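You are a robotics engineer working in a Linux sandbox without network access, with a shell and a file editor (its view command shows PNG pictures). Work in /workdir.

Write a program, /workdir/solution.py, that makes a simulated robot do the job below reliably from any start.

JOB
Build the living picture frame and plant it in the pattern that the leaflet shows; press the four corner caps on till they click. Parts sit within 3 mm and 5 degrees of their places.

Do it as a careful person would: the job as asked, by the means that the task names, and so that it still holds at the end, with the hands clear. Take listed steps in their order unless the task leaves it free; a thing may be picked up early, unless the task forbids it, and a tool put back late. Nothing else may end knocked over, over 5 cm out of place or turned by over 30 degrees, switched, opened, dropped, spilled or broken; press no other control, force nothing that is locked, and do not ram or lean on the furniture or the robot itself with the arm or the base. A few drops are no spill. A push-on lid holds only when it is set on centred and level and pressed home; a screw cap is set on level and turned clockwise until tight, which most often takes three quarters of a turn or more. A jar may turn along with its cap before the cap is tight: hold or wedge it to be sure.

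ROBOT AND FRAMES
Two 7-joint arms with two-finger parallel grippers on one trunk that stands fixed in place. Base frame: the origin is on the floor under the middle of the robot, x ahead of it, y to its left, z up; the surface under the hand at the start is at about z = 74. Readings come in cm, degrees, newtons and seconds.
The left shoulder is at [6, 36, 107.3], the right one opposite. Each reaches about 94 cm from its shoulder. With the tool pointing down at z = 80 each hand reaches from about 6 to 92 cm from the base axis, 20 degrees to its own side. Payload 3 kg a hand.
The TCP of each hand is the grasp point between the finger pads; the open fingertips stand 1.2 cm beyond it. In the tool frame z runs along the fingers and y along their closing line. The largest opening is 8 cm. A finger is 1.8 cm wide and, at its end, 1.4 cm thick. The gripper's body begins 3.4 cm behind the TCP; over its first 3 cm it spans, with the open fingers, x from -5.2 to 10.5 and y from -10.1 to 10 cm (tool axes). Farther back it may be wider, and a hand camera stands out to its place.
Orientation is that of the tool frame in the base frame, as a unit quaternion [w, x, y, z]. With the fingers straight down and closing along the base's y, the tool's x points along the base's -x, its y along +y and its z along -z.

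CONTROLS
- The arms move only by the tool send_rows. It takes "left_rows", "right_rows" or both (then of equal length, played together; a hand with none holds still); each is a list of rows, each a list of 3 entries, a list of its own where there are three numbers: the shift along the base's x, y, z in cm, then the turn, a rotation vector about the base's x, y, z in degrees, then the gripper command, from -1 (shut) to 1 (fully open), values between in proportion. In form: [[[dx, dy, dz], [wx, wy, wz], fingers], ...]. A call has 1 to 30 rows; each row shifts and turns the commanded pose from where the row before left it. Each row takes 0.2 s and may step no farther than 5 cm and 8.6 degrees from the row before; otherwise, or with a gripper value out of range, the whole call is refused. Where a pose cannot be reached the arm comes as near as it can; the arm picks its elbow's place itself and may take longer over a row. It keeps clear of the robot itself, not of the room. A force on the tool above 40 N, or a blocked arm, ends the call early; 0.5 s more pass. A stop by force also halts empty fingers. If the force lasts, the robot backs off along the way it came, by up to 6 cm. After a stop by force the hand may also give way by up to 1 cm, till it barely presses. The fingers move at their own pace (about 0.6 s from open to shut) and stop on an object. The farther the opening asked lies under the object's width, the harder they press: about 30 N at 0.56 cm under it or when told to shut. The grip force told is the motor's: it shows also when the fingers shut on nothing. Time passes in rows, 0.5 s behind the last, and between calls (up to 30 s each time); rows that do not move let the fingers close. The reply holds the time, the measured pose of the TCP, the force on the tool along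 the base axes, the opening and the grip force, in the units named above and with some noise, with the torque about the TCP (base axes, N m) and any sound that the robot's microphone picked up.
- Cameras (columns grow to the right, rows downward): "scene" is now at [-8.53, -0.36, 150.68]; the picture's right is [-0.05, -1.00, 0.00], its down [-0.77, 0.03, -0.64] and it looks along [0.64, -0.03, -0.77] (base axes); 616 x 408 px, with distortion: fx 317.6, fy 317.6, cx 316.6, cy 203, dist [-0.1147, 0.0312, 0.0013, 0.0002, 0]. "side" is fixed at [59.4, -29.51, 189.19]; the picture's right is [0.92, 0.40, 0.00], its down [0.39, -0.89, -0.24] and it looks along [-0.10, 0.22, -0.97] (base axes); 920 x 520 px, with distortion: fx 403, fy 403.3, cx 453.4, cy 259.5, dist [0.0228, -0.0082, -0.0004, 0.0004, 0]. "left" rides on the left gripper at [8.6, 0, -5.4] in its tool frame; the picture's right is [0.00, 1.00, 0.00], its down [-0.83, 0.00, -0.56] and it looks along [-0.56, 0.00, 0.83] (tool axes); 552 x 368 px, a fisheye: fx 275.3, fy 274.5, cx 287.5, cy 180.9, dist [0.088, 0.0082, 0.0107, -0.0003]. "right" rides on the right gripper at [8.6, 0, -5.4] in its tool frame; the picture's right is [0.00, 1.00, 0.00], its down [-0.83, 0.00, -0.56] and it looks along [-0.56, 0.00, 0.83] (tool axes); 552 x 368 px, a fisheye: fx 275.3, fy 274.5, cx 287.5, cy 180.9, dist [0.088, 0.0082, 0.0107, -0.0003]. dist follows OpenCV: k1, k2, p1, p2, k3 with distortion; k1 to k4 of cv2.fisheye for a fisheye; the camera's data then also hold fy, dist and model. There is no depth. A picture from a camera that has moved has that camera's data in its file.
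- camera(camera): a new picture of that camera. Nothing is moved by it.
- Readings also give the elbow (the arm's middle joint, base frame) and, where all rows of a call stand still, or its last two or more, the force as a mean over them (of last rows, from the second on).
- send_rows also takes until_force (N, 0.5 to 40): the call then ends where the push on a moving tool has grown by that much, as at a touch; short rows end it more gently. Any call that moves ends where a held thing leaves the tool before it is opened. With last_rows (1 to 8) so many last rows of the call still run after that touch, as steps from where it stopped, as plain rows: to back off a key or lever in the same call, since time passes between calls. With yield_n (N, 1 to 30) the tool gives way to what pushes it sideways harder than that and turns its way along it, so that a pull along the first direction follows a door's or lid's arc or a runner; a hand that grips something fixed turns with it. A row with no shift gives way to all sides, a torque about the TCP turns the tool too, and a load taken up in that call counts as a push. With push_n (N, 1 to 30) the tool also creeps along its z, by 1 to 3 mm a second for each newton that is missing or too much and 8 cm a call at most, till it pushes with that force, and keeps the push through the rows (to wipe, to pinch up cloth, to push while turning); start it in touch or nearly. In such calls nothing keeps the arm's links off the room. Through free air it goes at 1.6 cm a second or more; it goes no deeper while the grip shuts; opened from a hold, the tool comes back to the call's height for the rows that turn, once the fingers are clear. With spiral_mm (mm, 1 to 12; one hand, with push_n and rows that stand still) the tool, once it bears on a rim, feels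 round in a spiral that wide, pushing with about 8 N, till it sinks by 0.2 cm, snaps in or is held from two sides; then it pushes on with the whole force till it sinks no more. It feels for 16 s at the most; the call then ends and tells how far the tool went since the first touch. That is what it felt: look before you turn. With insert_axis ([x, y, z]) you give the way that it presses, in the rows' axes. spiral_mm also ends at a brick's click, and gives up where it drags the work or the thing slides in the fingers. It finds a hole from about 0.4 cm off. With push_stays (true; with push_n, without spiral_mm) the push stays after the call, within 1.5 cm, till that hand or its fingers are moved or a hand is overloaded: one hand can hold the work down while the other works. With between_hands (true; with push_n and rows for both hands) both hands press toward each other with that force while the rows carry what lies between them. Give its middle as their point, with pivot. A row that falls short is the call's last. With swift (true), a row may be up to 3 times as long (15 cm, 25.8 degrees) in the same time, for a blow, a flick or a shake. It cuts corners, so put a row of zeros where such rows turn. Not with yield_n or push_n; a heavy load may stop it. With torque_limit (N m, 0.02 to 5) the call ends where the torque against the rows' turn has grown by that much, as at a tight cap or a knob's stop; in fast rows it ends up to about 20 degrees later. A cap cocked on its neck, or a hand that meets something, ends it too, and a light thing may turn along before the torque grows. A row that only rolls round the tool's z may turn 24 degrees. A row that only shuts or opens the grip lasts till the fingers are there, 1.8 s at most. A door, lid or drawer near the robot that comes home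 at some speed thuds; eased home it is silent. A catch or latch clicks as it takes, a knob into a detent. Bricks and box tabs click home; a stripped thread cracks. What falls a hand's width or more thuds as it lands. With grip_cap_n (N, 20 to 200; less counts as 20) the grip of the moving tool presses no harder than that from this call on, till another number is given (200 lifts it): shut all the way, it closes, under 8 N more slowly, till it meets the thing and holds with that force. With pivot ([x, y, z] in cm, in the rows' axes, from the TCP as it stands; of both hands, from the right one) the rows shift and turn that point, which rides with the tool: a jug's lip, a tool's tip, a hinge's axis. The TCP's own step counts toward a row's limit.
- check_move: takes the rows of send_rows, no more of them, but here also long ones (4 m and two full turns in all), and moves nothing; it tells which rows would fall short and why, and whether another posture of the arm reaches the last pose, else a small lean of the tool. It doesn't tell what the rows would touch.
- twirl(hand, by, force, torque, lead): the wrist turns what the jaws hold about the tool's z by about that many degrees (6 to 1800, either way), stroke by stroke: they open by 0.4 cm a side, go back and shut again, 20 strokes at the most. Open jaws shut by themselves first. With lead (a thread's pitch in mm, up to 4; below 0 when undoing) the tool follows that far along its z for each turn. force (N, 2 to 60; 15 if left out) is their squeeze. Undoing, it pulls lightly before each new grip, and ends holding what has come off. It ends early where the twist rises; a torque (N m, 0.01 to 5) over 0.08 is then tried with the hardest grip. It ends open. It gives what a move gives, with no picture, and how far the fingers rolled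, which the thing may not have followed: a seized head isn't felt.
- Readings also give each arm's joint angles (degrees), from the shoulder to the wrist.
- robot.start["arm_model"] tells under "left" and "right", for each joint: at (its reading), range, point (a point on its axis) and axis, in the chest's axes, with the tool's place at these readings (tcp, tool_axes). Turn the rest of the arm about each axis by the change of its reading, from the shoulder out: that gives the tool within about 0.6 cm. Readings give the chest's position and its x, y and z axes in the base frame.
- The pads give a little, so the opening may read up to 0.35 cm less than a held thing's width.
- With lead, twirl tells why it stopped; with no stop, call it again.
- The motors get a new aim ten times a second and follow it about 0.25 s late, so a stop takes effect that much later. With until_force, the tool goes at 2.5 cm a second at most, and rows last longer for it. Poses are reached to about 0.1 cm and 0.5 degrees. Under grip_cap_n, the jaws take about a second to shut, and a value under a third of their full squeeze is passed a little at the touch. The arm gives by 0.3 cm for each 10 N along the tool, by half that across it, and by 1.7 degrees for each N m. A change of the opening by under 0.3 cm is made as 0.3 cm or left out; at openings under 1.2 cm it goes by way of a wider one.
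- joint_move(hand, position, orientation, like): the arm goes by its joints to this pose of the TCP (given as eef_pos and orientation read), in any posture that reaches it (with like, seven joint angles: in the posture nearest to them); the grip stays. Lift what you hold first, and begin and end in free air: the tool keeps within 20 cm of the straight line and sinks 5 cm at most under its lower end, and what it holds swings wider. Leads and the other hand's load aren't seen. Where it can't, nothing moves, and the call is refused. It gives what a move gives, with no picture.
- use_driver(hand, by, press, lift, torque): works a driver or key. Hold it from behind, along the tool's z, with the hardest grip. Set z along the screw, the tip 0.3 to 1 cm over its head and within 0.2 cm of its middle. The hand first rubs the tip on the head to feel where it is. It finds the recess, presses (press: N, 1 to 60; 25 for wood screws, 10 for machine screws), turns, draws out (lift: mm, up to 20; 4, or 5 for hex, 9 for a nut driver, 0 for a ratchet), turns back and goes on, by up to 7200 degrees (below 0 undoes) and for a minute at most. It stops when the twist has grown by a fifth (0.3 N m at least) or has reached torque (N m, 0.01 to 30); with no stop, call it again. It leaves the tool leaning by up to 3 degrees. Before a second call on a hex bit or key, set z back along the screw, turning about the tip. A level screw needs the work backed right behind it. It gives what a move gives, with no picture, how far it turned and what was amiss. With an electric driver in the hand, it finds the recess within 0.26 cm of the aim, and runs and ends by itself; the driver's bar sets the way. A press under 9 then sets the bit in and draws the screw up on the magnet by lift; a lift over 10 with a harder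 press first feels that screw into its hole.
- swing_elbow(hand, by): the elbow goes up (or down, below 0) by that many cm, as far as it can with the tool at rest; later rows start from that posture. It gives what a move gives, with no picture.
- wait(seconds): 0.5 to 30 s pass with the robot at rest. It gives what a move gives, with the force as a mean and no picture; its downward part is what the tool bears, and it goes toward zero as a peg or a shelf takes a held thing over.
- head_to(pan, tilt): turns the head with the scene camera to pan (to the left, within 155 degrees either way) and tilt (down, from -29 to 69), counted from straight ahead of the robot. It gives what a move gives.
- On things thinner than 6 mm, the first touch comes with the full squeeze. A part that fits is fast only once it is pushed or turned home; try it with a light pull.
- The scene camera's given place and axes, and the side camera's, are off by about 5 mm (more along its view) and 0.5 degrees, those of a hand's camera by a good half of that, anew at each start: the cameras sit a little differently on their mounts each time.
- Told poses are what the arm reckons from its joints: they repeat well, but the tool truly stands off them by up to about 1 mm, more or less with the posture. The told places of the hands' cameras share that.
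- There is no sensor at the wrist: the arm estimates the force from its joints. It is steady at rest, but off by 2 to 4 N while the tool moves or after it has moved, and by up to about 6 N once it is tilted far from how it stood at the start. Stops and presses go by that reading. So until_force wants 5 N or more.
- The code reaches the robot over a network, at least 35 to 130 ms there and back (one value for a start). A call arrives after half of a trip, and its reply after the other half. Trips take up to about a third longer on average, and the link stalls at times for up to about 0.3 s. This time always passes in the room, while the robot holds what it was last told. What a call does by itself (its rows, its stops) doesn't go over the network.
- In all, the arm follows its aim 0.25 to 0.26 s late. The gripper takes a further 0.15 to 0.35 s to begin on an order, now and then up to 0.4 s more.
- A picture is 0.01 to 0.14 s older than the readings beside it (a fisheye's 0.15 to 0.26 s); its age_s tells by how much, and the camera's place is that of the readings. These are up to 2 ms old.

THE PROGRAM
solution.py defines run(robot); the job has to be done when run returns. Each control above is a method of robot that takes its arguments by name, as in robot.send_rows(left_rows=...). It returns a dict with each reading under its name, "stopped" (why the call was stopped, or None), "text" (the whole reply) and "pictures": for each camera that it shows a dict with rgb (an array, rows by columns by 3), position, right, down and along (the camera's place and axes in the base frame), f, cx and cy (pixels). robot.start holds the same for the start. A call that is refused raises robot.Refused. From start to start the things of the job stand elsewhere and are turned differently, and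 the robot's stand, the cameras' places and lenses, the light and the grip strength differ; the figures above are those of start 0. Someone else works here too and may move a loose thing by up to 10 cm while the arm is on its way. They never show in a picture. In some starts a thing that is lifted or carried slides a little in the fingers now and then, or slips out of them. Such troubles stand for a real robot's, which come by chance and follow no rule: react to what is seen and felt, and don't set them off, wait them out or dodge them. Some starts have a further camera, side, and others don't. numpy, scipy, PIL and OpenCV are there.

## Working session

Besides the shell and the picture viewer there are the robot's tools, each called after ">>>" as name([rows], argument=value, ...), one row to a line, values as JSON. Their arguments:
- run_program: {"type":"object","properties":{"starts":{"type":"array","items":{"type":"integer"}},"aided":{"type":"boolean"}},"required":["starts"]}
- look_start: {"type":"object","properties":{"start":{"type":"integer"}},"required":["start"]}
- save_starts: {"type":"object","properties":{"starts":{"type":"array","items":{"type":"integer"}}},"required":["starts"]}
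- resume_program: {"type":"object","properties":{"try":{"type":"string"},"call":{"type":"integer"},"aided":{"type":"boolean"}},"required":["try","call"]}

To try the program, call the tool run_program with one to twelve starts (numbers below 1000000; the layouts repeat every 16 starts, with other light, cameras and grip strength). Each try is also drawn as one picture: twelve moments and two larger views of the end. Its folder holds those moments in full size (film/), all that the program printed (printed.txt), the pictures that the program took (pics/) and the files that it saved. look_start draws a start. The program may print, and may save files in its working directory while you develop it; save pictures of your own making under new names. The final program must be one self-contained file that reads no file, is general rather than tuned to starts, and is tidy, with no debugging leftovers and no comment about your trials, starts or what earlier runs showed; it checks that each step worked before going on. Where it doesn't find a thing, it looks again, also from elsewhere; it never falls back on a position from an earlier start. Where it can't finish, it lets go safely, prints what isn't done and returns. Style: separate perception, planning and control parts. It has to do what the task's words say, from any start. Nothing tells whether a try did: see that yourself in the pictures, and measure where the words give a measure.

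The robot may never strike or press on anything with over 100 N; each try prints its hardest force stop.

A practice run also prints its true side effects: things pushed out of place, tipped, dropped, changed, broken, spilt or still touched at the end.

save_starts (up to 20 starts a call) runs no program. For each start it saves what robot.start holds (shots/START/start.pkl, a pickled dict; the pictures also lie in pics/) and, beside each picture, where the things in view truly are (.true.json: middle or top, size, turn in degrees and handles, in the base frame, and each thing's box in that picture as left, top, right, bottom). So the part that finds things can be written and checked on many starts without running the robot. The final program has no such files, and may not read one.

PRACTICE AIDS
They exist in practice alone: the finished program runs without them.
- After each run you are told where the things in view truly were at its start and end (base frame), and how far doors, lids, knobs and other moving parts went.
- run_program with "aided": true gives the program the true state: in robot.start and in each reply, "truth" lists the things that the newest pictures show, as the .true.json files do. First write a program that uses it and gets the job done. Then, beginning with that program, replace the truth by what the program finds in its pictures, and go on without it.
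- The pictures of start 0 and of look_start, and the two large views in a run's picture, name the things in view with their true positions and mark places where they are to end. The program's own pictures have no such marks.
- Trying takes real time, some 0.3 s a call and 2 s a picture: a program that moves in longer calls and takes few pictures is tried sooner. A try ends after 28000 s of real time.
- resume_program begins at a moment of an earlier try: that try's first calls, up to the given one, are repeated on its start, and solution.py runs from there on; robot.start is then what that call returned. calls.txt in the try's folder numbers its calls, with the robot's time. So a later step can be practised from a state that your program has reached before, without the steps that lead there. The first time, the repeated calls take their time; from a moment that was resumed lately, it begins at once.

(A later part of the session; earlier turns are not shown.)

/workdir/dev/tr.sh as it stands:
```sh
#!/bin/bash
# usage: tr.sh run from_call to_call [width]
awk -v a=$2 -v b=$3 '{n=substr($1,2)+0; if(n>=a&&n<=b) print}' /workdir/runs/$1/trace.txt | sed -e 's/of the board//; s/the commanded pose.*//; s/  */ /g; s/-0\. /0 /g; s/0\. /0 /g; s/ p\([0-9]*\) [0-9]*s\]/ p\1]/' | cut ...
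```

>>> run_program(starts=[9,3,14,15,0], aided=true)

```text
start 9: the program ran to its end; ended at 240 s after 164 calls; force stops 0; side effects: none; picture: runs/015_start9/film.png
truly, at the start (base frame, cm): long frame side middle [70.0, -19.0, 76.9], turned 0.0 degrees; short frame side middle [76.5, -30.0, 76.9], turned 0.0 degrees; long frame side middle [70.0, -24.5, 76.9], turned 0.0 degrees; short frame side middle [81.6, -45.2, 76.8], turned -120.0 degrees; long divider middle [56.5, 0.5, 76.8], turned -90.0 degrees; short divider middle [59.5, -31.0, 76.6], turned 0.0 degrees; short divider middle [59.5, -35.5, 76.6], turned 0.0 degrees; short divider middle [59.5, -40.0, 76.6], turned 0.0 degrees; purple echeveria plug middle [76.1, 21.4, 77.8], turned -153.0 degrees; blue echeveria plug middle [61.8, 44.2, 77.8], turned -93.0 degrees; golden sedum plug middle [83.3, 32.5, 77.9], turned -89.0 degrees; houseleek plug middle [61.5, 22.4, 77.8], turned -90.0 degrees; houseleek plug middle [53.6, 41.7, 77.8], turned -4.0 degrees; golden sedum plug middle [73.2, 37.8, 77.9], turned -37.0 degrees; blue echeveria plug middle [90.1, 40.5, 77.8], turned -153.0 degrees; purple echeveria plug middle [73.8, 47.7, 77.3], turned 83.0 degrees
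truly, at the end (base frame, cm): long frame side middle [70.0, -19.0, 76.9], turned 0.0 degrees; short frame side middle [77.9, -29.9, 76.9], turned 0.0 degrees; long frame side middle [70.0, -24.5, 76.9], turned 0.0 degrees; short frame side middle [83.9, -46.5, 75.7], turned -105.0 degrees; long divider middle [56.5, 0.5, 76.8], turned -90.0 degrees; short divider middle [59.5, -31.0, 76.6], turned 0.0 degrees; short divider middle [59.5, -35.5, 76.6], turned 0.0 degrees; short divider middle [59.5, -40.0, 76.6], turned 0.0 degrees; purple echeveria plug middle [76.1, 21.4, 77.8], turned -153.0 degrees; blue echeveria plug middle [61.8, 44.2, 77.8], turned -93.0 degrees; golden sedum plug middle [83.3, 32.5, 77.9], turned -89.0 degrees; houseleek plug middle [61.5, 22.4, 77.8], turned -90.0 degrees; houseleek plug middle [53.6, 41.7, 77.8], turned -4.0 degrees; golden sedum plug middle [73.2, 37.8, 77.9], turned -37.0 degrees; blue echeveria plug middle [90.1, 40.5, 77.8], turned -153.0 degrees; purple echeveria plug middle [73.8, 47.7, 77.3], turned 83.0 degrees

start 3: the program ran to its end; ended at 928 s after 616 calls; force stops 0; side effects: none; picture: runs/015_start3/film.png
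truly, at the start (base frame, cm): long frame side middle [53.7, -17.2, 76.9], turned 6.0 degrees; short frame side middle [64.4, -32.0, 76.9], turned 171.0 degrees; long frame side middle [55.0, -24.5, 76.9], turned 0.0 degrees; short frame side middle [76.5, -47.4, 75.0], turned -178.0 degrees; long divider middle [41.5, 0.5, 76.8], turned -90.0 degrees; short divider middle [44.5, -31.0, 76.6], turned 0.0 degrees; short divider middle [44.5, -35.5, 76.6], turned 0.0 degrees; short divider middle [44.5, -40.0, 76.6], turned 0.0 degrees; purple echeveria plug middle [68.6, 43.0, 77.8], turned 173.0 degrees; blue echeveria plug middle [48.9, 42.6, 77.8], turned -99.0 degrees; golden sedum plug middle [62.1, 30.7, 77.9], turned 57.0 degrees; houseleek plug middle [39.5, 41.8, 77.8], turned 44.0 degrees; houseleek plug middle [72.8, 30.7, 77.8], turned 152.0 degrees; golden sedum plug middle [46.5, 31.2, 77.9], turned -90.0 degrees; blue echeveria plug middle [65.9, 19.2, 77.8], turned -156.0 degrees; purple echeveria plug middle [58.7, 47.8, 77.4], turned -109.0 degrees
truly, at the end (base frame, cm): long frame side middle [50.6, 0.8, 78.1], turned 90.0 degrees; short frame side middle [57.1, 13.0, 78.1], turned 180.0 degrees; long frame side middle [63.5, 0.7, 78.1], turned 90.0 degrees; short frame side middle [57.0, -11.5, 78.1], turned 0.0 degrees; long divider middle [57.0, 0.8, 77.6], turned -90.0 degrees; short divider middle [57.0, -5.0, 77.8], turned 0.0 degrees; short divider middle [57.1, 0.8, 77.8], turned -1.0 degrees; short divider middle [57.0, 6.6, 77.8], turned 0.0 degrees; purple echeveria plug middle [60.0, 9.4, 79.0], turned -180.0 degrees; blue echeveria plug middle [59.9, 3.7, 79.0], turned -91.0 degrees; golden sedum plug middle [54.1, 3.7,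 79.1], turned 89.0 degrees; houseleek plug middle [54.2, 9.5, 79.0], turned 0.0 degrees; houseleek plug middle [59.9, -8.0, 79.0], turned -179.0 degrees; golden sedum plug middle [59.9, -2.1, 79.1], turned -90.0 degrees; blue echeveria plug middle [54.1, -2.1, 79.0], turned 180.0 degrees; purple echeveria plug middle [54.1, -8.0, 79.0], turned 180.0 degrees
The frame is built and planted.

start 14: the program ran to its end; ended at 317 s after 212 calls; force stops 10, the hardest at 40 N; side effects: none; picture: runs/015_start14/film.png
truly, at the start (base frame, cm): long frame side middle [65.0, -19.0, 76.9], turned 0.0 degrees; short frame side middle [65.4, -47.8, 75.0], turned -171.0 degrees; long frame side middle [65.0, -24.5, 76.9], turned 0.0 degrees; short frame side middle [68.2, -34.5, 76.9], turned -90.0 degrees; long divider middle [51.5, 0.5, 76.8], turned -90.0 degrees; short divider middle [54.5, -31.0, 76.6], turned 0.0 degrees; short divider middle [54.5, -35.5, 76.6], turned 0.0 degrees; short divider middle [54.5, -40.0, 76.6], turned 0.0 degrees; purple echeveria plug middle [67.6, 27.5, 77.8], turned 139.0 degrees; blue echeveria plug middle [75.8, 29.7, 77.8], turned -154.0 degrees; golden sedum plug middle [73.9, 19.4, 77.9], turned 120.0 degrees; houseleek plug middle [73.5, 40.5, 77.8], turned 166.0 degrees; houseleek plug middle [85.0, 27.1, 77.8], turned 126.0 degrees; golden sedum plug middle [49.9, 46.9, 77.6], turned -117.0 degrees; blue echeveria plug middle [83.6, 35.3, 77.8], turned 28.0 degrees; purple echeveria plug middle [80.9, 46.5, 77.6], turned 137.0 degrees
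truly, at the end (base frame, cm): long frame side middle [60.6, 0.5, 78.1], turned 90.0 degrees; short frame side middle [65.4, -47.8, 75.0], turned -171.0 degrees; long frame side middle [73.4, 0.5, 78.1], turned 90.0 degrees; short frame side middle [67.0, 12.8, 78.1], turned 180.0 degrees; long divider middle [51.5, 0.5, 76.8], turned -90.0 degrees; short divider middle [54.5, -31.0, 76.6], turned 0.0 degrees; short divider middle [54.5, -35.5, 76.6], turned 0.0 degrees; short divider middle [54.5, -40.0, 76.6], turned 0.0 degrees; purple echeveria plug middle [67.6, 27.5, 77.8], turned 139.0 degrees; blue echeveria plug middle [75.8, 29.7, 77.8], turned -154.0 degrees; golden sedum plug middle [73.9, 19.4, 77.9], turned 120.0 degrees; houseleek plug middle [73.5, 40.5, 77.8], turned 166.0 degrees; houseleek plug middle [85.0, 27.1, 77.8], turned 126.0 degrees; golden sedum plug middle [49.9, 46.9, 77.6], turned -117.0 degrees; blue echeveria plug middle [83.6, 35.3, 77.8], turned 28.0 degrees; purple echeveria plug middle [80.9, 46.5, 77.6], turned 137.0 degrees
Stopped, because no way was found to put in the short side at x 0.0, y -12.3 of the board. Not in place: short

start 15: the program ran to its end; ended at 1093 s after 714 calls; force stops 0; side effects: none; picture: runs/015_start15/film.png
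truly, at the start (base frame, cm): long frame side middle [70.0, -29.0, 76.9], turned 0.0 degrees; short frame side middle [88.7, -40.5, 76.9], turned 8.0 degrees; long frame side middle [70.0, -34.5, 76.9], turned 0.0 degrees; short frame side middle [88.3, -54.1, 76.9], turned -94.0 degrees; long divider middle [56.5, -9.5, 76.8], turned -90.0 degrees; short divider middle [59.5, -41.0, 76.6], turned 0.0 degrees; short divider middle [59.5, -45.5, 76.6], turned 0.0 degrees; short divider middle [59.5, -50.0, 76.6], turned 0.0 degrees; purple echeveria plug middle [87.0, 34.6, 77.8], turned -47.0 degrees; blue echeveria plug middle [53.3, 36.9, 77.5], turned 106.0 degrees; golden sedum plug middle [84.4, 20.8, 77.9], turned 0.0 degrees; houseleek plug middle [61.5, 12.4, 77.8], turned -90.0 degrees; houseleek plug middle [70.5, 34.0, 77.8], turned -136.0 degrees; golden sedum plug middle [81.5, 13.0, 77.9], turned 159.0 degrees; blue echeveria plug middle [72.8, 25.6, 77.8], turned 106.0 degrees; purple echeveria plug middle [83.1, 27.5, 77.8], turned 5.0 degrees
truly, at the end (base frame, cm): long frame side middle [66.2, -9.9, 78.1], turned 92.0 degrees; short frame side middle [72.3, 2.7, 78.1], turned 2.0 degrees; long frame side middle [79.1, -9.3, 78.1], turned 92.0 degrees; short frame side middle [73.1, -21.8, 78.1], turned 2.0 degrees; long divider middle [72.6, -9.5, 77.6], turned -88.0 degrees; short divider middle [72.6, -9.5, 77.8], turned -1.0 degrees; short divider middle [72.4, -3.7, 77.8], turned 3.0 degrees; short divider middle [72.9, -15.3, 77.8], turned 2.0 degrees; purple echeveria plug middle [70.0, -18.3, 79.0], turned -89.0 degrees; blue echeveria plug middle [75.3, -6.2, 79.0], turned 94.0 degrees; golden sedum plug middle [69.6, -6.6,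 79.1], turned 2.0 degrees; houseleek plug middle [75.7, -18.1, 79.0], turned -88.0 degrees; houseleek plug middle [69.5, -0.9, 79.0], turned -88.0 degrees; golden sedum plug middle [75.5, -12.3, 79.1], turned -179.0 degrees; blue echeveria plug middle [69.9, -12.1, 79.0], turned 89.0 degrees; purple echeveria plug middle [75.2, -0.7, 79.0], turned 93.0 degrees
The frame is built and planted.

start 0: the program ran to its end; ended at 951 s after 643 calls; force stops 0; side effects: none; picture: runs/015_start0/film.png
truly, at the start (base frame, cm): long frame side middle [55.0, -24.0, 76.9], turned 0.0 degrees; short frame side middle [75.6, -44.7, 76.9], turned 178.0 degrees; long frame side middle [55.0, -29.5, 76.9], turned 0.0 degrees; short frame side middle [61.5, -40.2, 76.9], turned 0.0 degrees; long divider middle [41.5, -4.5, 76.8], turned -90.0 degrees; short divider middle [44.5, -36.0, 76.6], turned 0.0 degrees; short divider middle [44.5, -40.5, 76.6], turned 0.0 degrees; short divider middle [44.5, -45.0, 76.6], turned 0.0 degrees; purple echeveria plug middle [56.4, 15.6, 77.8], turned 93.0 degrees; blue echeveria plug middle [41.2, 38.5, 77.8], turned 105.0 degrees; golden sedum plug middle [65.8, 14.0, 77.9], turned 136.0 degrees; houseleek plug middle [46.5, 17.4, 77.8], turned -90.0 degrees; houseleek plug middle [48.9, 36.6, 77.8], turned 134.0 degrees; golden sedum plug middle [46.5, 26.2, 77.9], turned -90.0 degrees; blue echeveria plug middle [67.9, 25.2, 77.8], turned -173.0 degrees; purple echeveria plug middle [70.2, 35.8, 77.8], turned 38.0 degrees
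truly, at the end (base frame, cm): long frame side middle [50.7, -4.6, 78.1], turned 90.0 degrees; short frame side middle [57.1, -16.9, 78.1], turned 180.0 degrees; long frame side middle [63.6, -4.7, 78.1], turned 90.0 degrees; short frame side middle [57.2, 7.6, 78.1], turned 0.0 degrees; long divider middle [57.2, -4.6, 77.6], turned -90.0 degrees; short divider middle [57.1, -4.5, 77.8], turned -1.0 degrees; short divider middle [57.1, -10.3, 77.8], turned 0.0 degrees; short divider middle [57.2, 1.2, 77.8], turned 0.0 degrees; purple echeveria plug middle [54.2, -13.2, 79.0], turned 180.0 degrees; blue echeveria plug middle [54.3, -7.2, 79.0], turned 89.0 degrees; golden sedum plug middle [54.3, -1.7, 79.1], turned 90.0 degrees; houseleek plug middle [60.0, -13.2, 79.0], turned -90.0 degrees; houseleek plug middle [54.3, 4.3, 79.0], turned 180.0 degrees; golden sedum plug middle [60.0, -7.3, 79.1], turned -90.0 degrees; blue echeveria plug middle [60.1, -1.7, 79.0], turned 180.0 degrees; purple echeveria plug middle [60.1, 4.1, 79.0], turned -1.0 degrees
The frame is built and planted.
```

```bash
cd /workdir; python3 dev/judge.py 015; dev/tr.sh 015_start9 79 200 200; echo; dev/tr.sh 015_start14 160 215 200 | head -30; grep -hE "Mishap|!!|unwind|spiral" runs/015_start{3,15,0}/trace.txt | grep -v snap | cut -c1-170
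```

```text
015_start0 951s long frame(2) 0.07 0.00 0.00 0.00|short frame(2) 0.07 0.00 0.00 0.00|long div(1) 0.07 0.00 0.00 0.00|short div(3) 0.16 0.00 1.00 1.00|plug(8) 0.35 0.10 1.00 0.00
015_start14 317s long frame(2) 9.01 0.00 0.00 0.00|short frame(2) 27.13 3.10 9.00 90.00|long div(1) 17.58 0.80 0.00 0.00|short div(3) 28.41 1.20 0.00 0.00|plug(8) 48.70 1.40 43.00 20.00
015_start15 1093s long frame(2) 0.13 0.00 0.00 0.00|short frame(2) 0.10 0.00 0.00 0.00|long div(1) 0.11 0.00 0.00 0.00|short div(3) 0.11 0.00 3.00 0.00|plug(8) 0.47 0.10 3.00 0.00
015_start3 928s long frame(2) 0.07 0.00 0.00 0.00|short frame(2) 0.07 0.00 0.00 0.00|long div(1) 0.07 0.00 0.00 0.00|short div(3) 0.07 0.00 1.00 0.00|plug(8) 0.07 0.10 1.00 0.00
015_start9 0s long frame(2) 11.02 1.20 0.00 0.00|short frame(2) 12.37 2.40 15.00 91.00|long div(1) 35.89 0.80 0.00 0.00|short div(3) 16.50 1.20 0.00 0.00|plug(8) 68.99 1.70 37.00 18.00
[80 p21] pattern ['purple', 'blue', 'gold', 'green', 'green', 'gold', 'blue', 'purple']
[80 p21] mat [-21.12 34.88 -45.12 44.88]
[80 p21] search 10.8s dropped [] new ['long side [70.0, -19.0, 76.9] t0', 'long side [70.0, -24.5, 76.9] t0', 'long divider [56.5, 0.6, 76.8] t0', 'short side [76.5, -29.9, 76.9] t0', 'short side [81.
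[80 p21] search 5.8s dropped [] new ['purple plug [76.1, 21.4, 76.4] t0', 'gold plug [73.3, 37.8, 76.4] t0', 'gold plug [83.3, 32.5, 76.4] t0', 'green plug [61.5, 22.4, 76.4] t0', 'purple plug [73.8, 
[80 p21] [array([ 52.14, -45.41, 74.75, -100.07, -149.62, 0.01]), array([ 90.54, -45.89, 74.76, 0 , 0 , -84.07]), array([ 87.77, -29.44, 75.67, -0.01, 0 , 82.62]), array([ 91.24, -35.34, 75.68, 0 , -0
[83 p22] track True [-0.08 0.04 -0.01 0 0 -0.41] sup 0.95
[83 p22] strain 2.9853468771427423 [ 90.57 -45.8 74.76 0 0 -84.48]
[86 p22] h 1.02 touched False [ 0.03 -0.01 0.02]
[88 p22] width 1.59 [-1.2 -0.4 -0.3]
[91 p23] width up 1.59
[100 p25] track False [0 0 0 0 0 0.] sup 0.29
[100 p25] strain 1.53802999352559 [ 87.77 -29.44 75.67 -0.01 0 82.62]
[103 p25] h 1.05 touched True [-0.88 -0.03 1.82]
[105 p25] width 0.0 [-1.1 -0.7 4.9]
[108 p26] width up 0.0
[118 p28] track False [0 0 0 0 0 0.] sup 0.10
[118 p28] strain 1.5337190502512021 [ 87.77 -29.44 75.67 -0.01 0 82.62]
[121 p28] h 1.15 touched True [-0.93 0.02 1.67]
[123 p28] width 0.0 [-1. -2. 2.8]
[126 p29] width up 0.0
[134 p31] track False [0 0 0 0 0 0.] sup 0.19
[134 p31] strain 1.5295306079277233 [ 87.77 -29.44 75.67 -0.01 0 82.62]
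[137 p31] h 1.25 touched True [-0.85 0.03 1.59]
[139 p31] width 0.0 [ 0.5 -1.1 0.7]
[142 p32] width up 0.0
[150 p34] track False [0 0 0 0 0 0.] sup 0.29
[150 p34] strain 1.525462992691554 [ 87.77 -29.44 75.67 -0.01 0 82.62]
[153 p34] h 1.35 touched True [-0.79 0 1.43]
[155 p34] width 0.0 [ 0 -1.8 2.9]
[158 p35] width up 0.0
[164 p37] END cpu 21 MB 276

[165 p33] board [ 0.02 0.02 0 ] 0.83 [ 0.01 -0.06 0.01]
[165 p33] examine True 1 [ 0 0.04 -0.01] [0.04 0.24]
[165 p33] PLAN 1.6s short side [65.5, -47.9, 75.0] t90 -> short side at x 0.0, y -12.3 r c11.2 o5.3 k0 g[-5.7, 0.5, 0.0] yaw 9>94 tilt 10>46 l c0.0 o4.2 k0 g[3.7, -0.0, 0.9] yaw -161>0 tilt 90>10
[166 p33] !! [] stopped in row 23 (right hand): the force on the tool passed its limit at 40 N (the readings are from after the stop); 
[166 p33] Mishap: the right arm did not get through: stopped in row 23 (right hand): the force on the tool passed its limit at 40 N (the readings are from after the stop); 
[168 p33] PLAN 1.6s short side [65.5, -47.9, 75.0] t90 -> short side at x 0.0, y -12.3 r c11.2 o5.3 k0 g[-5.7, 0.5, 0.0] yaw 9>94 tilt 10>46 l c0.0 o4.2 k0 g[3.7, -0.0, 0.9] yaw -161>0 tilt 90>10
[169 p33] !! [] stopped in row 3 (right hand): the force on the tool passed its limit at 40 N (the readings are from after the stop); 
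[169 p33] Mishap: the right arm did not get through: stopped in row 3 (right hand): the force on the tool passed its limit at 40 N (the readings are from after the stop); 
[172 p33] PLAN 1.7s short side [65.5, -47.9, 75.0] t90 -> short side at x 0.0, y -12.3 r c11.2 o5.3 k0 g[-5.7, 0.5, 0.0] yaw 9>94 tilt 10>46 l c0.0 o4.2 k0 g[3.7, -0.0, 0.9] yaw -161>0 tilt 90>10
[173 p33] !! [] stopped in row 2 (right hand): the force on the tool passed its limit at 40 N (the readings are from after the stop); 
[173 p33] Mishap: the right arm did not get through: stopped in row 2 (right hand): the force on the tool passed its limit at 40 N (the readings are from after the stop); 
[176 p33] PLAN 1.8s short side [65.5, -47.9, 75.0] t90 -> short side at x 0.0, y -12.3 r c11.2 o5.3 k0 g[-5.7, 0.5, 0.0] yaw 9>94 tilt 10>46 l c0.0 o4.2 k0 g[3.7, -0.0, 0.9] yaw -161>0 tilt 90>10
[177 p33] !! [] stopped in row 2 (right hand): the force on the tool passed its limit at 40 N (the readings are from after the stop); 
[177 p33] Mishap: the right arm did not get through: stopped in row 2 (right hand): the force on the tool passed its limit at 40 N (the readings are from after the stop); 
[180 p33] PLAN 1.7s short side [65.5, -47.9, 75.0] t90 -> short side at x 0.0, y -12.3 r c11.2 o5.3 k0 g[-5.7, 0.5, 0.0] yaw 9>94 tilt 10>46 l c0.0 o4.2 k0 g[3.7, -0.0, 0.9] yaw -161>0 tilt 90>10
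[181 p33] !! [] stopped in row 2 (right hand): the force on the tool passed its limit at 40 N (the readings are from after the stop); 
[181 p33] Mishap: the right arm did not get through: stopped in row 2 (right hand): the force on the tool passed its limit at 40 N (the readings are from after the stop); 
[183 p33] PLAN 1.8s short side [65.5, -47.9, 75.0] t90 -> short side at x 0.0, y -12.3 r c11.2 o5.3 k0 g[-5.7, 0.5, 0.0] yaw 9>94 tilt 10>46 l c0.0 o4.2 k0 g[3.7, -0.0, 0.9] yaw -161>0 tilt 90>10
[186 p34] track True [ 0.02 -0.01 -0.02 0 0.01 0.07] sup 0.85
[187 p34] !! [] stopped in row 1 (right hand): the force on the tool passed its limit at 40 N (the readings are from after the stop); 
[187 p34] Mishap: the right arm did not get through: stopped in row 1 (right hand): the force on the tool passed its limit at 40 N (the readings are from after the stop); 
[190 p34] PLAN 1.7s short side [65.5, -47.8, 75.0] t90 -> short side at x 0.0, y -12.3 r c11.3 o5.3 k0 g[-5.7, 0.5, 0.0] yaw 9>94 tilt 10>46 l c0.0 o4.2 k0 g[3.7, -0.0, 0.9] yaw -161>0 tilt 90>10
[191 p34] !! [] stopped in row 2 (right hand): the force on the tool passed its limit at 40 N (the readings are from after the stop); 
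[191 p34] Mishap: the right arm did not get through: stopped in row 2 (right hand): the force on the tool passed its limit at 40 N (the readings are from after the stop); 
[194 p34] PLAN 1.8s short side [65.5, -47.8, 75.0] t90 -> short side at x 0.0, y -12.3 r c11.3 o5.3 k0 g[-5.7, 0.5, 0.0] yaw 9>94 tilt 10>46 l c0.0 o4.2 k0 g[3.7, -0.0, 0.9] yaw -161>0 tilt 90>10
[195 p34] !! [] stopped in row 2 (right hand): the force on the tool passed its limit at 40 N (the readings are from after the stop); 
[195 p34] Mishap: the right arm did not get through: stopped in row 2 (right hand): the force on the tool passed its limit at 40 N (the readings are from after the stop); 
[198 p34] PLAN 1.7s short side [65.5, -47.8, 75.0] t90 -> short side at x 0.0, y -12.3 r c11.3 o5.3 k0 g[-5.7, 0.5, 0.0] yaw 9>94 tilt 10>46 l c0.0 o4.2 k0 g[3.7, -0.0, 0.9] yaw -161>0 tilt 90>10
[199 p34] !! [] stopped in row 2 (right hand): the force on the tool passed its limit at 40 N (the readings are from after the stop); 
[199 p34] Mishap: the right arm did not get through: stopped in row 2 (right hand): the force on the tool passed its limit at 40 N (the readings are from after the stop); 
[186 p36 292s]   unwind right False
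[441 p66 673s]   unwind left False
[210 p39 336s]   spiral None ["right joints allow a turn about the tool's z of: [140.0, -230.0]", 'the right tool went since the first touch: [0.16, -0.09, -0.07]']
[228 p41 366s] Mishap: the board is not where it was.
[529 p83 810s]   unwind left False
[566 p87 870s] !! [] stopped in row 9 (left hand): the held thing left the tool; the commanded pose is now the measured one
[566 p87 870s] Mishap: the plug slipped out of the fingers.
[228 p40 349s] Mishap: the fingers did not close on the cap.
[272 p47 413s] Mishap: the cap is no longer where it was.
```

```bash
cd /workdir; ls; ls src dev runs | head -120; wc -l src/*.py
```

```text
dev
pics
runs
shots
solution.py
src
start0
dev:
ba2.pkl
ba_cam.pkl
ba_tool.pkl
blk.py
build.py
c1.py
c2.py
c3.py
c4.py
cal.pkl
chk1.py
chk2.py
chk3.py
chk4.py
chk5.py
chk6.py
cmd.py
cmd2.py
colours.pkl
ed.py
elb.py
env.py
ex1.py
ex2.py
ex3.py
ex4.py
ex5.py
ex6.py
exlib.py
judge.py
lg.py
meas.py
mont.py
plugerr.py
pv.py
replay.py
slides.py
t1.py
t10.py
t11.py
t12.py
t13.py
t14.py
t15.py
t2.py
t3.py
t4.py
t5.py
t6.py
t7.py
t8.py
t9.py
tr.sh
trace.py

runs:
002_start1
007_start0
008_start17
008_start18
008_start19
008_start20
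008_start21
008_start25
008_start27
008_start30
008_start31
009_start0
010_start0
010_start1
010_start10
010_start4
010_start7
010_start8
011_start0
011_start1
011_start10
011_start12
011_start4
011_start7
013_start15
013_start2
013_start3
014_start3
015_start0
015_start14
015_start15
015_start3
015_start9

src:
10_geometry.py
20_kit.py
30_views.py
35_fit.py
40_bench.py
45_find.py
50_scene.py
60_plan.py
70_control.py
75_skills.py
80_job.py
   176 src/10_geometry.py
   180 src/20_kit.py
   145 src/30_views.py
   141 src/35_fit.py
   147 src/40_bench.py
   193 src/45_find.py
   238 src/50_scene.py
   386 src/60_plan.py
   162 src/70_control.py
   267 src/75_skills.py
   204 src/80_job.py
  2239 total
```

```bash
cd /workdir; cat src/00*.py src/10_geometry.py src/20_kit.py 2>/dev/null
```

```text
"""Builds the living picture frame and plants it in the pattern of the leaflet.

The file has five parts: geometry, the kit's models, perception, planning and
control; the job itself comes last. Lengths are in cm, angles in degrees, and a
pose is a 4 x 4 matrix in the robot's base frame unless it says otherwise.
"""
import itertools
from collections import Counter
from contextlib import suppress
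from dataclasses import dataclass, field
from functools import cache, cached_property

import cv2
import numpy as np
from scipy.optimize import linear_sum_assignment
from scipy.spatial.transform import Rotation

# ======================================================================
# Geometry
# ======================================================================

X, Y, Z = np.eye(3)


def unit(vectors):
    return vectors / np.maximum(np.linalg.norm(vectors, axis=-1, keepdims=True), 1e-9)


def make_pose(axes=np.eye(3), place=(0.0, 0.0, 0.0)):
    pose = np.zeros(np.shape(axes)[:-2] + (4, 4))
    pose[..., :3, :3], pose[..., :3, 3], pose[..., 3, 3] = axes, place, 1.0
    return pose


def shift(*place):
    return make_pose(place=np.ravel(place))


def raised(poses, height):
    return shift(0, 0, height) @ poses


def turn(axis, degrees):
    vectors = unit(np.asarray(axis, float)) * np.asarray(degrees, float)[..., None]
    return make_pose(Rotation.from_rotvec(vectors, degrees=True).as_matrix())


def small_motion(steps):
    """The pose for three shifts followed by a rotation vector."""
    steps = np.asarray(steps, float)
    return make_pose(Rotation.from_rotvec(steps[..., 3:], degrees=True).as_matrix(), steps[..., :3])


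def rotation_vector(pose):
    return Rotation.from_matrix(pose[..., :3, :3]).as_rotvec(degrees=True)


def inverse(pose):
    return np.linalg.inv(pose)


def carry(pose, points):
    """The points as the pose, or each of several poses, places them."""
    if pose.ndim == 2:
        return points @ pose[:3, :3].T + pose[:3, 3]
    return points @ pose[:, :3, :3].transpose(0, 2, 1) + pose[:, None, :3, 3]


def angle_between(a, b):
    return np.degrees(np.arccos(np.clip(np.sum(unit(a) * unit(b), axis=-1), -1.0, 1.0)))


def swing(source, target):
    """The least turn that takes one direction into another."""
    axis = np.cross(source, target)
    return turn(axis if np.linalg.norm(axis) > 1e-6 else X, angle_between(source, target))


def turned_in_place(pose, rotation):
    return make_pose(rotation[..., :3, :3] @ pose[..., :3, :3], pose[..., :3, 3])


def distance(a, b):
    return float(np.linalg.norm(a[:3, 3] - b[:3, 3]))


def small_size(motion):
    """One measure for a small motion, in which 10 degrees count as much as 1 cm."""
    return float(np.linalg.norm(motion[:3, 3]) + np.linalg.norm(rotation_vector(motion)) / 10)


class Boxes:
    """A set of oriented boxes, the stand-in for anything solid."""

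    def __init__(self, poses=(), halves=()):
        self.poses = np.reshape(np.asarray(poses, float), (-1, 4, 4))
        self.halves = np.reshape(np.asarray(halves, float), (-1, 3))

    @classmethod
    def spanning(cls, *spans):
        """Boxes along the axes, each given as (x0, x1, y0, y1, z0, z1)."""
        spans = np.reshape(spans, (-1, 3, 2))
        return cls([shift(span.mean(1)) for span in spans], np.abs(np.diff(spans)) / 2)

    @classmethod
    def union(cls, sets):
        return sum(sets, cls())

    def __add__(self, other):
        return Boxes(np.concatenate([self.poses, other.poses]), np.concatenate([self.halves, other.halves]))

    def moved(self, pose):
        return Boxes(pose @ self.poses, self.halves)

    def grown(self, margin):
        return Boxes(self.poses, np.maximum(self.halves + margin, 0.01))

    def near(self, point, radius):
        keep = np.linalg.norm(np.maximum(np.abs(self.local(point[None])[:, 0]) - self.halves, 0), axis=1) < radius
        return Boxes(self.poses[keep], self.halves[keep])

    def local(self, points):
        """The points in every box's own frame: boxes x points x 3."""
        return (points[None] - self.poses[:, None, :3, 3]) @ self.poses[:, :3, :3]

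    def corners(self):
        signs = np.array(list(itertools.product((-1, 1), repeat=3)))
        return carry(self.poses, signs * self.halves[:, None])

    def pieces(self, length):
        """The same solid, cut into boxes that are no longer than this."""
        poses, halves = [], []
        for pose, half in zip(self.poses, self.halves):
            counts = np.ceil(2 * half / length).astype(int)
            for index in np.ndindex(*counts):
                poses.append(pose @ shift((2 * np.array(index) + 1 - counts) * half / counts))
                halves.append(half / counts)
        return Boxes(poses, halves)

    def contain(self, points):
        inside = np.zeros(len(points), bool)
        for pose, half in zip(self.poses, self.halves):
            inside |= (np.abs((points - pose[:3, 3]) @ pose[:3, :3]) < half).all(1)
        return inside

    def hide(self, eye, points):
        """For each point, whether a box lies between it and the eye."""
        start = self.local(eye[None])
        ray = self.local(points) - start
        ray[np.abs(ray) < 1e-9] = 1e-9
        middle, spread = -start / ray, self.halves[:, None] / np.abs(ray)
        enter, leave = (middle - spread).max(2), (middle + spread).min(2)
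        return ((enter < leave) & (enter < 1) & (leave > 0)).any(0)

    def clearance(self, others, poses, enough=2.0):
        """The gap to the other boxes for each pose of these (below 0: they overlap)."""
        result = np.full(len(poses), enough)
        for own, half in zip(self.poses, self.halves):
            placed = poses @ own
            offsets = others.local(placed[:, :3, 3])
            apart = np.linalg.norm(np.maximum(np.abs(offsets) - others.halves[:, None], 0), axis=2)
            box, row = np.nonzero(apart < np.linalg.norm(half) + enough)
            axes = others.poses[box, :3, :3].transpose(0, 2, 1) @ placed[row, :3, :3]
            np.minimum.at(result, row, separation(others.halves[box], half, axes, offsets[box, row]))
        return result


def separation(half_a, half_b, axes, offset):
    """The widest gap along any separating axis; box b has these axes and this offset in box a's frame."""
    own = np.broadcast_to(np.eye(3), axes.shape)
    theirs = axes.transpose(0, 2, 1)
    crossed = np.cross(own[:, :, None], theirs[:, None]).reshape(-1, 9, 3)
    tests = unit(np.concatenate([own, theirs, crossed], axis=1))
    gaps = np.abs(tests @ offset[:, :, None])[..., 0] - (np.abs(tests) @ half_a[:, :, None])[..., 0]
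    gaps -= np.abs(tests @ axes) @ half_b
    return np.where(np.linalg.norm(tests, axis=2) > 0.5, gaps, -np.inf).max(1)
# ======================================================================
# The kit, the workplace and the hand
# ======================================================================

PIN_X, PIN_Y, PIN_HEIGHT = 6.4, 12.2, 4.95
BOARD_THICKNESS, GROOVE_DEPTH, FRAME_HEIGHT, CELL_PITCH = 1.2, 0.4, 4.0, 5.8
MAT_THICKNESS = 0.9
LEAFLET_SIZE, LEAFLET_GAP, LEAFLET_LEAN = (42.0, 29.7), 15.3, 30.0


def outline_edges(rings, spacing):
    """Samples the edges of the solid that these closed rings span.

    Each row holds a point, the edge's direction and the normals of the two faces that meet there.
    """
    rings = np.asarray(rings, float)
    ahead = np.roll(rings, -1, axis=1)
    axis = unit(np.cross(rings[0], ahead[0]).sum(0))
    if axis @ (rings[-1] - rings[0]).mean(0) < 0:
        return outline_edges(rings[::-1], spacing)
    walls = unit(np.cross(ahead[:-1] - rings[:-1] + ahead[1:] - rings[1:], rings[1:] - rings[:-1]))
    lid = np.broadcast_to(axis, walls[:1].shape)
    faces = np.concatenate([-lid, walls, lid])
    edges = [(rings, ahead, faces[:-1], faces[1:]), (rings[:-1], rings[1:], walls, np.roll(walls, 1, axis=1))]
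    rows = []
    for group in edges:
        for start, end, first, second in zip(*(part.reshape(-1, 3) for part in group)):
            count = max(1, round(np.linalg.norm(end - start) / spacing))
            rows += [(start + (end - start) * (i + 0.5) / count, unit(end - start), first, second)
                     for i in range(count)]
    return np.array(rows)


def marking_edges(ring, normal, spacing):
    """Samples a closed line that lies in a face, such as the rim of a hole."""
    rows = []
    for start, end in zip(ring, np.roll(ring, -1, axis=0)):
        count = max(1, round(np.linalg.norm(end - start) / spacing))
        rows += [(start + (end - start) * (i + 0.5) / count, unit(end - start), normal, normal) for i in range(count)]
    return np.array(rows)


def circle(radius, x, y, z, count=16):
    angles = np.arange(count) * 2 * np.pi / count
    return np.stack([x + radius * np.cos(angles), y + radius * np.sin(angles), np.full(count, z)], axis=1)


def rectangle(half_x, half_y, z):
    return np.array([(-half_x, -half_y, z), (half_x, -half_y, z), (half_x, half_y, z), (-half_x, half_y, z)])


def rounded_square(half, radius, z):
    angles = np.radians([quarter * 90 + step * 30 for quarter in range(4) for step in range(4)])
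    centres = np.repeat([(1, 1), (-1, 1), (-1, -1), (1, -1)], 4, axis=0) * (half - radius)
    return np.c_[centres + radius * np.c_[np.cos(angles), np.sin(angles)], np.full(16, z)]


def slat_edges(half_profile, thickness, holes=()):
    """A slat along x, from the half of its side view at positive x, listed from the bottom up."""
    profile = list(half_profile) + [(-x, z) for x, z in reversed(half_profile)]
    rings = [[(x, y, z) for x, z in profile] for y in (-thickness / 2, thickness / 2)]
    rims = [marking_edges(circle(0.39, side * x, 0, z, 12), Z * facing, 1.0)
            for x, z, facing in holes for side in (-1, 1)]
    return np.concatenate([outline_edges(rings, 0.45), *rims])


@dataclass(eq=False)
class Kind:
    """A sort of part. Its frame has x along its length and z up, as it sits in the finished picture."""
    name: str
    materials: tuple
    count: int
    edges: np.ndarray
    body: Boxes
    bites: tuple          # how far the fingertips may reach down it, the best first
    entry: float          # how far over its seat it may first touch something
    symmetry: int = 2
    rounding: float = 0.0
    crown: Boxes = field(default_factory=Boxes)

    @cached_property
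    def solid(self):
        return self.body + self.crown

    @cached_property
    def half(self):
        return np.abs(self.edges[:, 0]).max((0,))

    @cached_property
    def core(self):
        """Boxes that lie inside the body and may hide its edges."""
        return self.body.grown(-0.13) if self.is_slat else Boxes()

    @property
    def is_slat(self):
        return self.symmetry == 2

    @cached_property
    def rests(self):
        """The ways in which the part may lie: upright, on its side and upside down."""
        return np.array([turn(X, angle) for angle in (0, 90, 180)])

    def depth(self, poses):
        """How far the part's lowest point lies under its middle."""
        return -(poses[..., 2, :3] @ self.edges[::2, 0].T).min(-1)

    @cached_property
    def twins(self):
        """The turns that leave the part looking the same."""
        return np.array([turn(Z, 360 * k / self.symmetry) for k in range(self.symmetry)])


def notch(middle):
    return [(middle + 0.65, 1.9), (middle + 0.45, 1.7), (middle + 0.45, 0.2),
            (middle - 0.45, 0.2), (middle - 0.45, 1.7), (middle - 0.65, 1.9)]


LONG_SIDE = Kind(
    "long side", ("red",), 2,
    slat_edges([(13.2, -2), (13.2, 0), (11.2, 0), (11.2, 2)], 2.0, [(PIN_Y, 0, 1), (PIN_Y, -2, -1)]),
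    Boxes.spanning((-13.2, 13.2, -1, 1, -2, 0), (-11.2, 11.2, -1, 1, -2, 2)), (2.3, 1.7, 0.95), 4.95, rounding=0.1)
SHORT_SIDE = Kind(
    "short side", ("red",), 2,
    slat_edges([(5.4, -2), (5.4, 0), (7.4, 0), (7.4, 2)], 2.0, [(PIN_X, 2, 1), (PIN_X, 0, -1)]),
    Boxes.spanning((-7.4, 7.4, -1, 1, 0, 2), (-5.4, 5.4, -1, 1, -2, 2)), (2.3, 1.7, 0.95), 2.95, rounding=0.1)
LONG_DIVIDER = Kind(
    "long divider", ("pale",), 1,
    slat_edges([(11.05, -1.9), (11.15, -1.8), (11.15, 1.65), (10.9, 1.9), *notch(CELL_PITCH), *notch(0)[:3]], 0.8),
    Boxes.spanning((-11.15, 11.15, -0.4, 0.4, -1.9, 0.2),
                   *[(side * a, side * b, -0.4, 0.4, -1.9, 1.9) for a, b in ((0.45, 5.35), (6.25, 11.15))
                     for side in (-1, 1)]), (2.2, 1.6, 0.65), 4.4)
SHORT_DIVIDER = Kind(
    "short divider", ("pale",), 3,
    slat_edges([(0.45, 0), (0.45, -1.5), (0.65, -1.7), (5.15, -1.7), (5.3, -1.55), (5.3, 1.45), (5.05, 1.7)], 0.8),
    Boxes.spanning((-5.3, 5.3, -0.4, 0.4, 0, 1.7),
                   *[(side * 0.45, side * 5.3, -0.4, 0.4, -1.7, 1.7) for side in (-1, 1)]), (2.0, 1.5, 0.65), 4.0)
CAP = Kind(
    "cap", ("brass", "gold"), 4,
    outline_edges([circle(radius, 0, 0, z, 24) for radius, z in ((0.88, -0.76), (0.88, 0.44), (0.65, 0.64), (0.25, 0.76))],
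                  0.25),
    Boxes([turn(Z, angle) for angle in (0, 60, 120)], [(0.85, 0.45, 0.74)] * 3), (1.2, 1.45, 0.95, 0.7, 0.45), 0.95, symmetry=24)
PLUG = Kind(
    "plug", ("soil",), 8,
    outline_edges([rounded_square(half, 0.6, z) for half, z in ((1.85, -1.5), (2.04, -1.32), (2.27, 1.26), (2.18, 1.5))], 0.3),
    Boxes.spanning((-2.22, 2.22, -1.85, 1.85, -1.45, 1.5), (-1.85, 1.85, -2.22, 2.22, -1.45, 1.5)),
    (1.15, 2.2), 4.0, symmetry=4,
    crown=Boxes([shift(0, 0, 3.35) @ turn(Z, angle) for angle in (0, 60, 120)], [(1.7, 0.95, 1.1)] * 3)
    + Boxes.spanning((-0.5, 0.5, -0.5, 0.5, 1.5, 2.5)))
KINDS = (LONG_SIDE, SHORT_SIDE, CAP, LONG_DIVIDER, SHORT_DIVIDER, PLUG)

# The board's frame lies in the middle of its top, with x towards the leaflet and y to the left.
PINS = [(x * PIN_X, y * PIN_Y) for x in (1, -1) for y in (1, -1)]
CELLS = [(x * CELL_PITCH, y * CELL_PITCH) for x in (0.5, -0.5) for y in (1.5, 0.5, -0.5, -1.5)]
BOARD = Kind(
    "base board", ("pale",), 1,
    np.concatenate([outline_edges([rectangle(7.4, 13.2, z) for z in (-BOARD_THICKNESS, 0)], 0.5),
                    marking_edges(rectangle(0.45, 11.2, 0), Z, 0.7)]),
    Boxes.spanning((-7.4, 7.4, -13.2, 13.2, -BOARD_THICKNESS, 0)), (), 0.0,
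    crown=Boxes.spanning(*[(x - 0.3, x + 0.3, y - 0.3, y + 0.3, 0, PIN_HEIGHT) for x, y in PINS]))

# The hand in the tool's frame.
FINGERTIP = 1.2
CAMERA_MOUNT = make_pose(np.array([(0, 1, 0), (-0.8274, 0, -0.5616), (-0.5616, 0, 0.8274)]).T, (8.6, 0, -5.4))
POINTING_DOWN = turn(Y, 180)
PALM = Boxes.spanning((-2.3, 2.3, -10.2, 10.2, -7.0, -3.4), (-3.2, 3.2, -10.4, 10.4, -11.5, -6.5),
                      (-5.2, -2.0, -1.9, 1.9, -8.1, -4.2))
CAMERA_BODY = Boxes.spanning((7.3, 11.3, -1.7, 1.7, -8.4, -4.6), (3.0, 8.0, -1.0, 1.0, -10.0, -6.3))
WRIST = Boxes.spanning((-6.5, 6.5, -8.5, 8.5, -15.0, -10.5), (-5.5, 5.5, -5.5, 5.5, -29.0, -15.0))


def fingers(opening):
    inner = opening / 2
    one = Boxes.spanning((-0.9, 0.9, inner, inner + 1.45, -0.8, FINGERTIP),
                         (-1.05, 1.05, inner + 1.0, inner + 2.65, -3.5, -2.3))
    one += Boxes([shift(0, inner + 1.65, -1.45) @ turn(X, 35)], [(1.0, 0.36, 1.1)])
    return one + one.moved(turn(Z, 180))


def hand_boxes(opening):
    return fingers(opening) + PALM + CAMERA_BODY + WRIST
```

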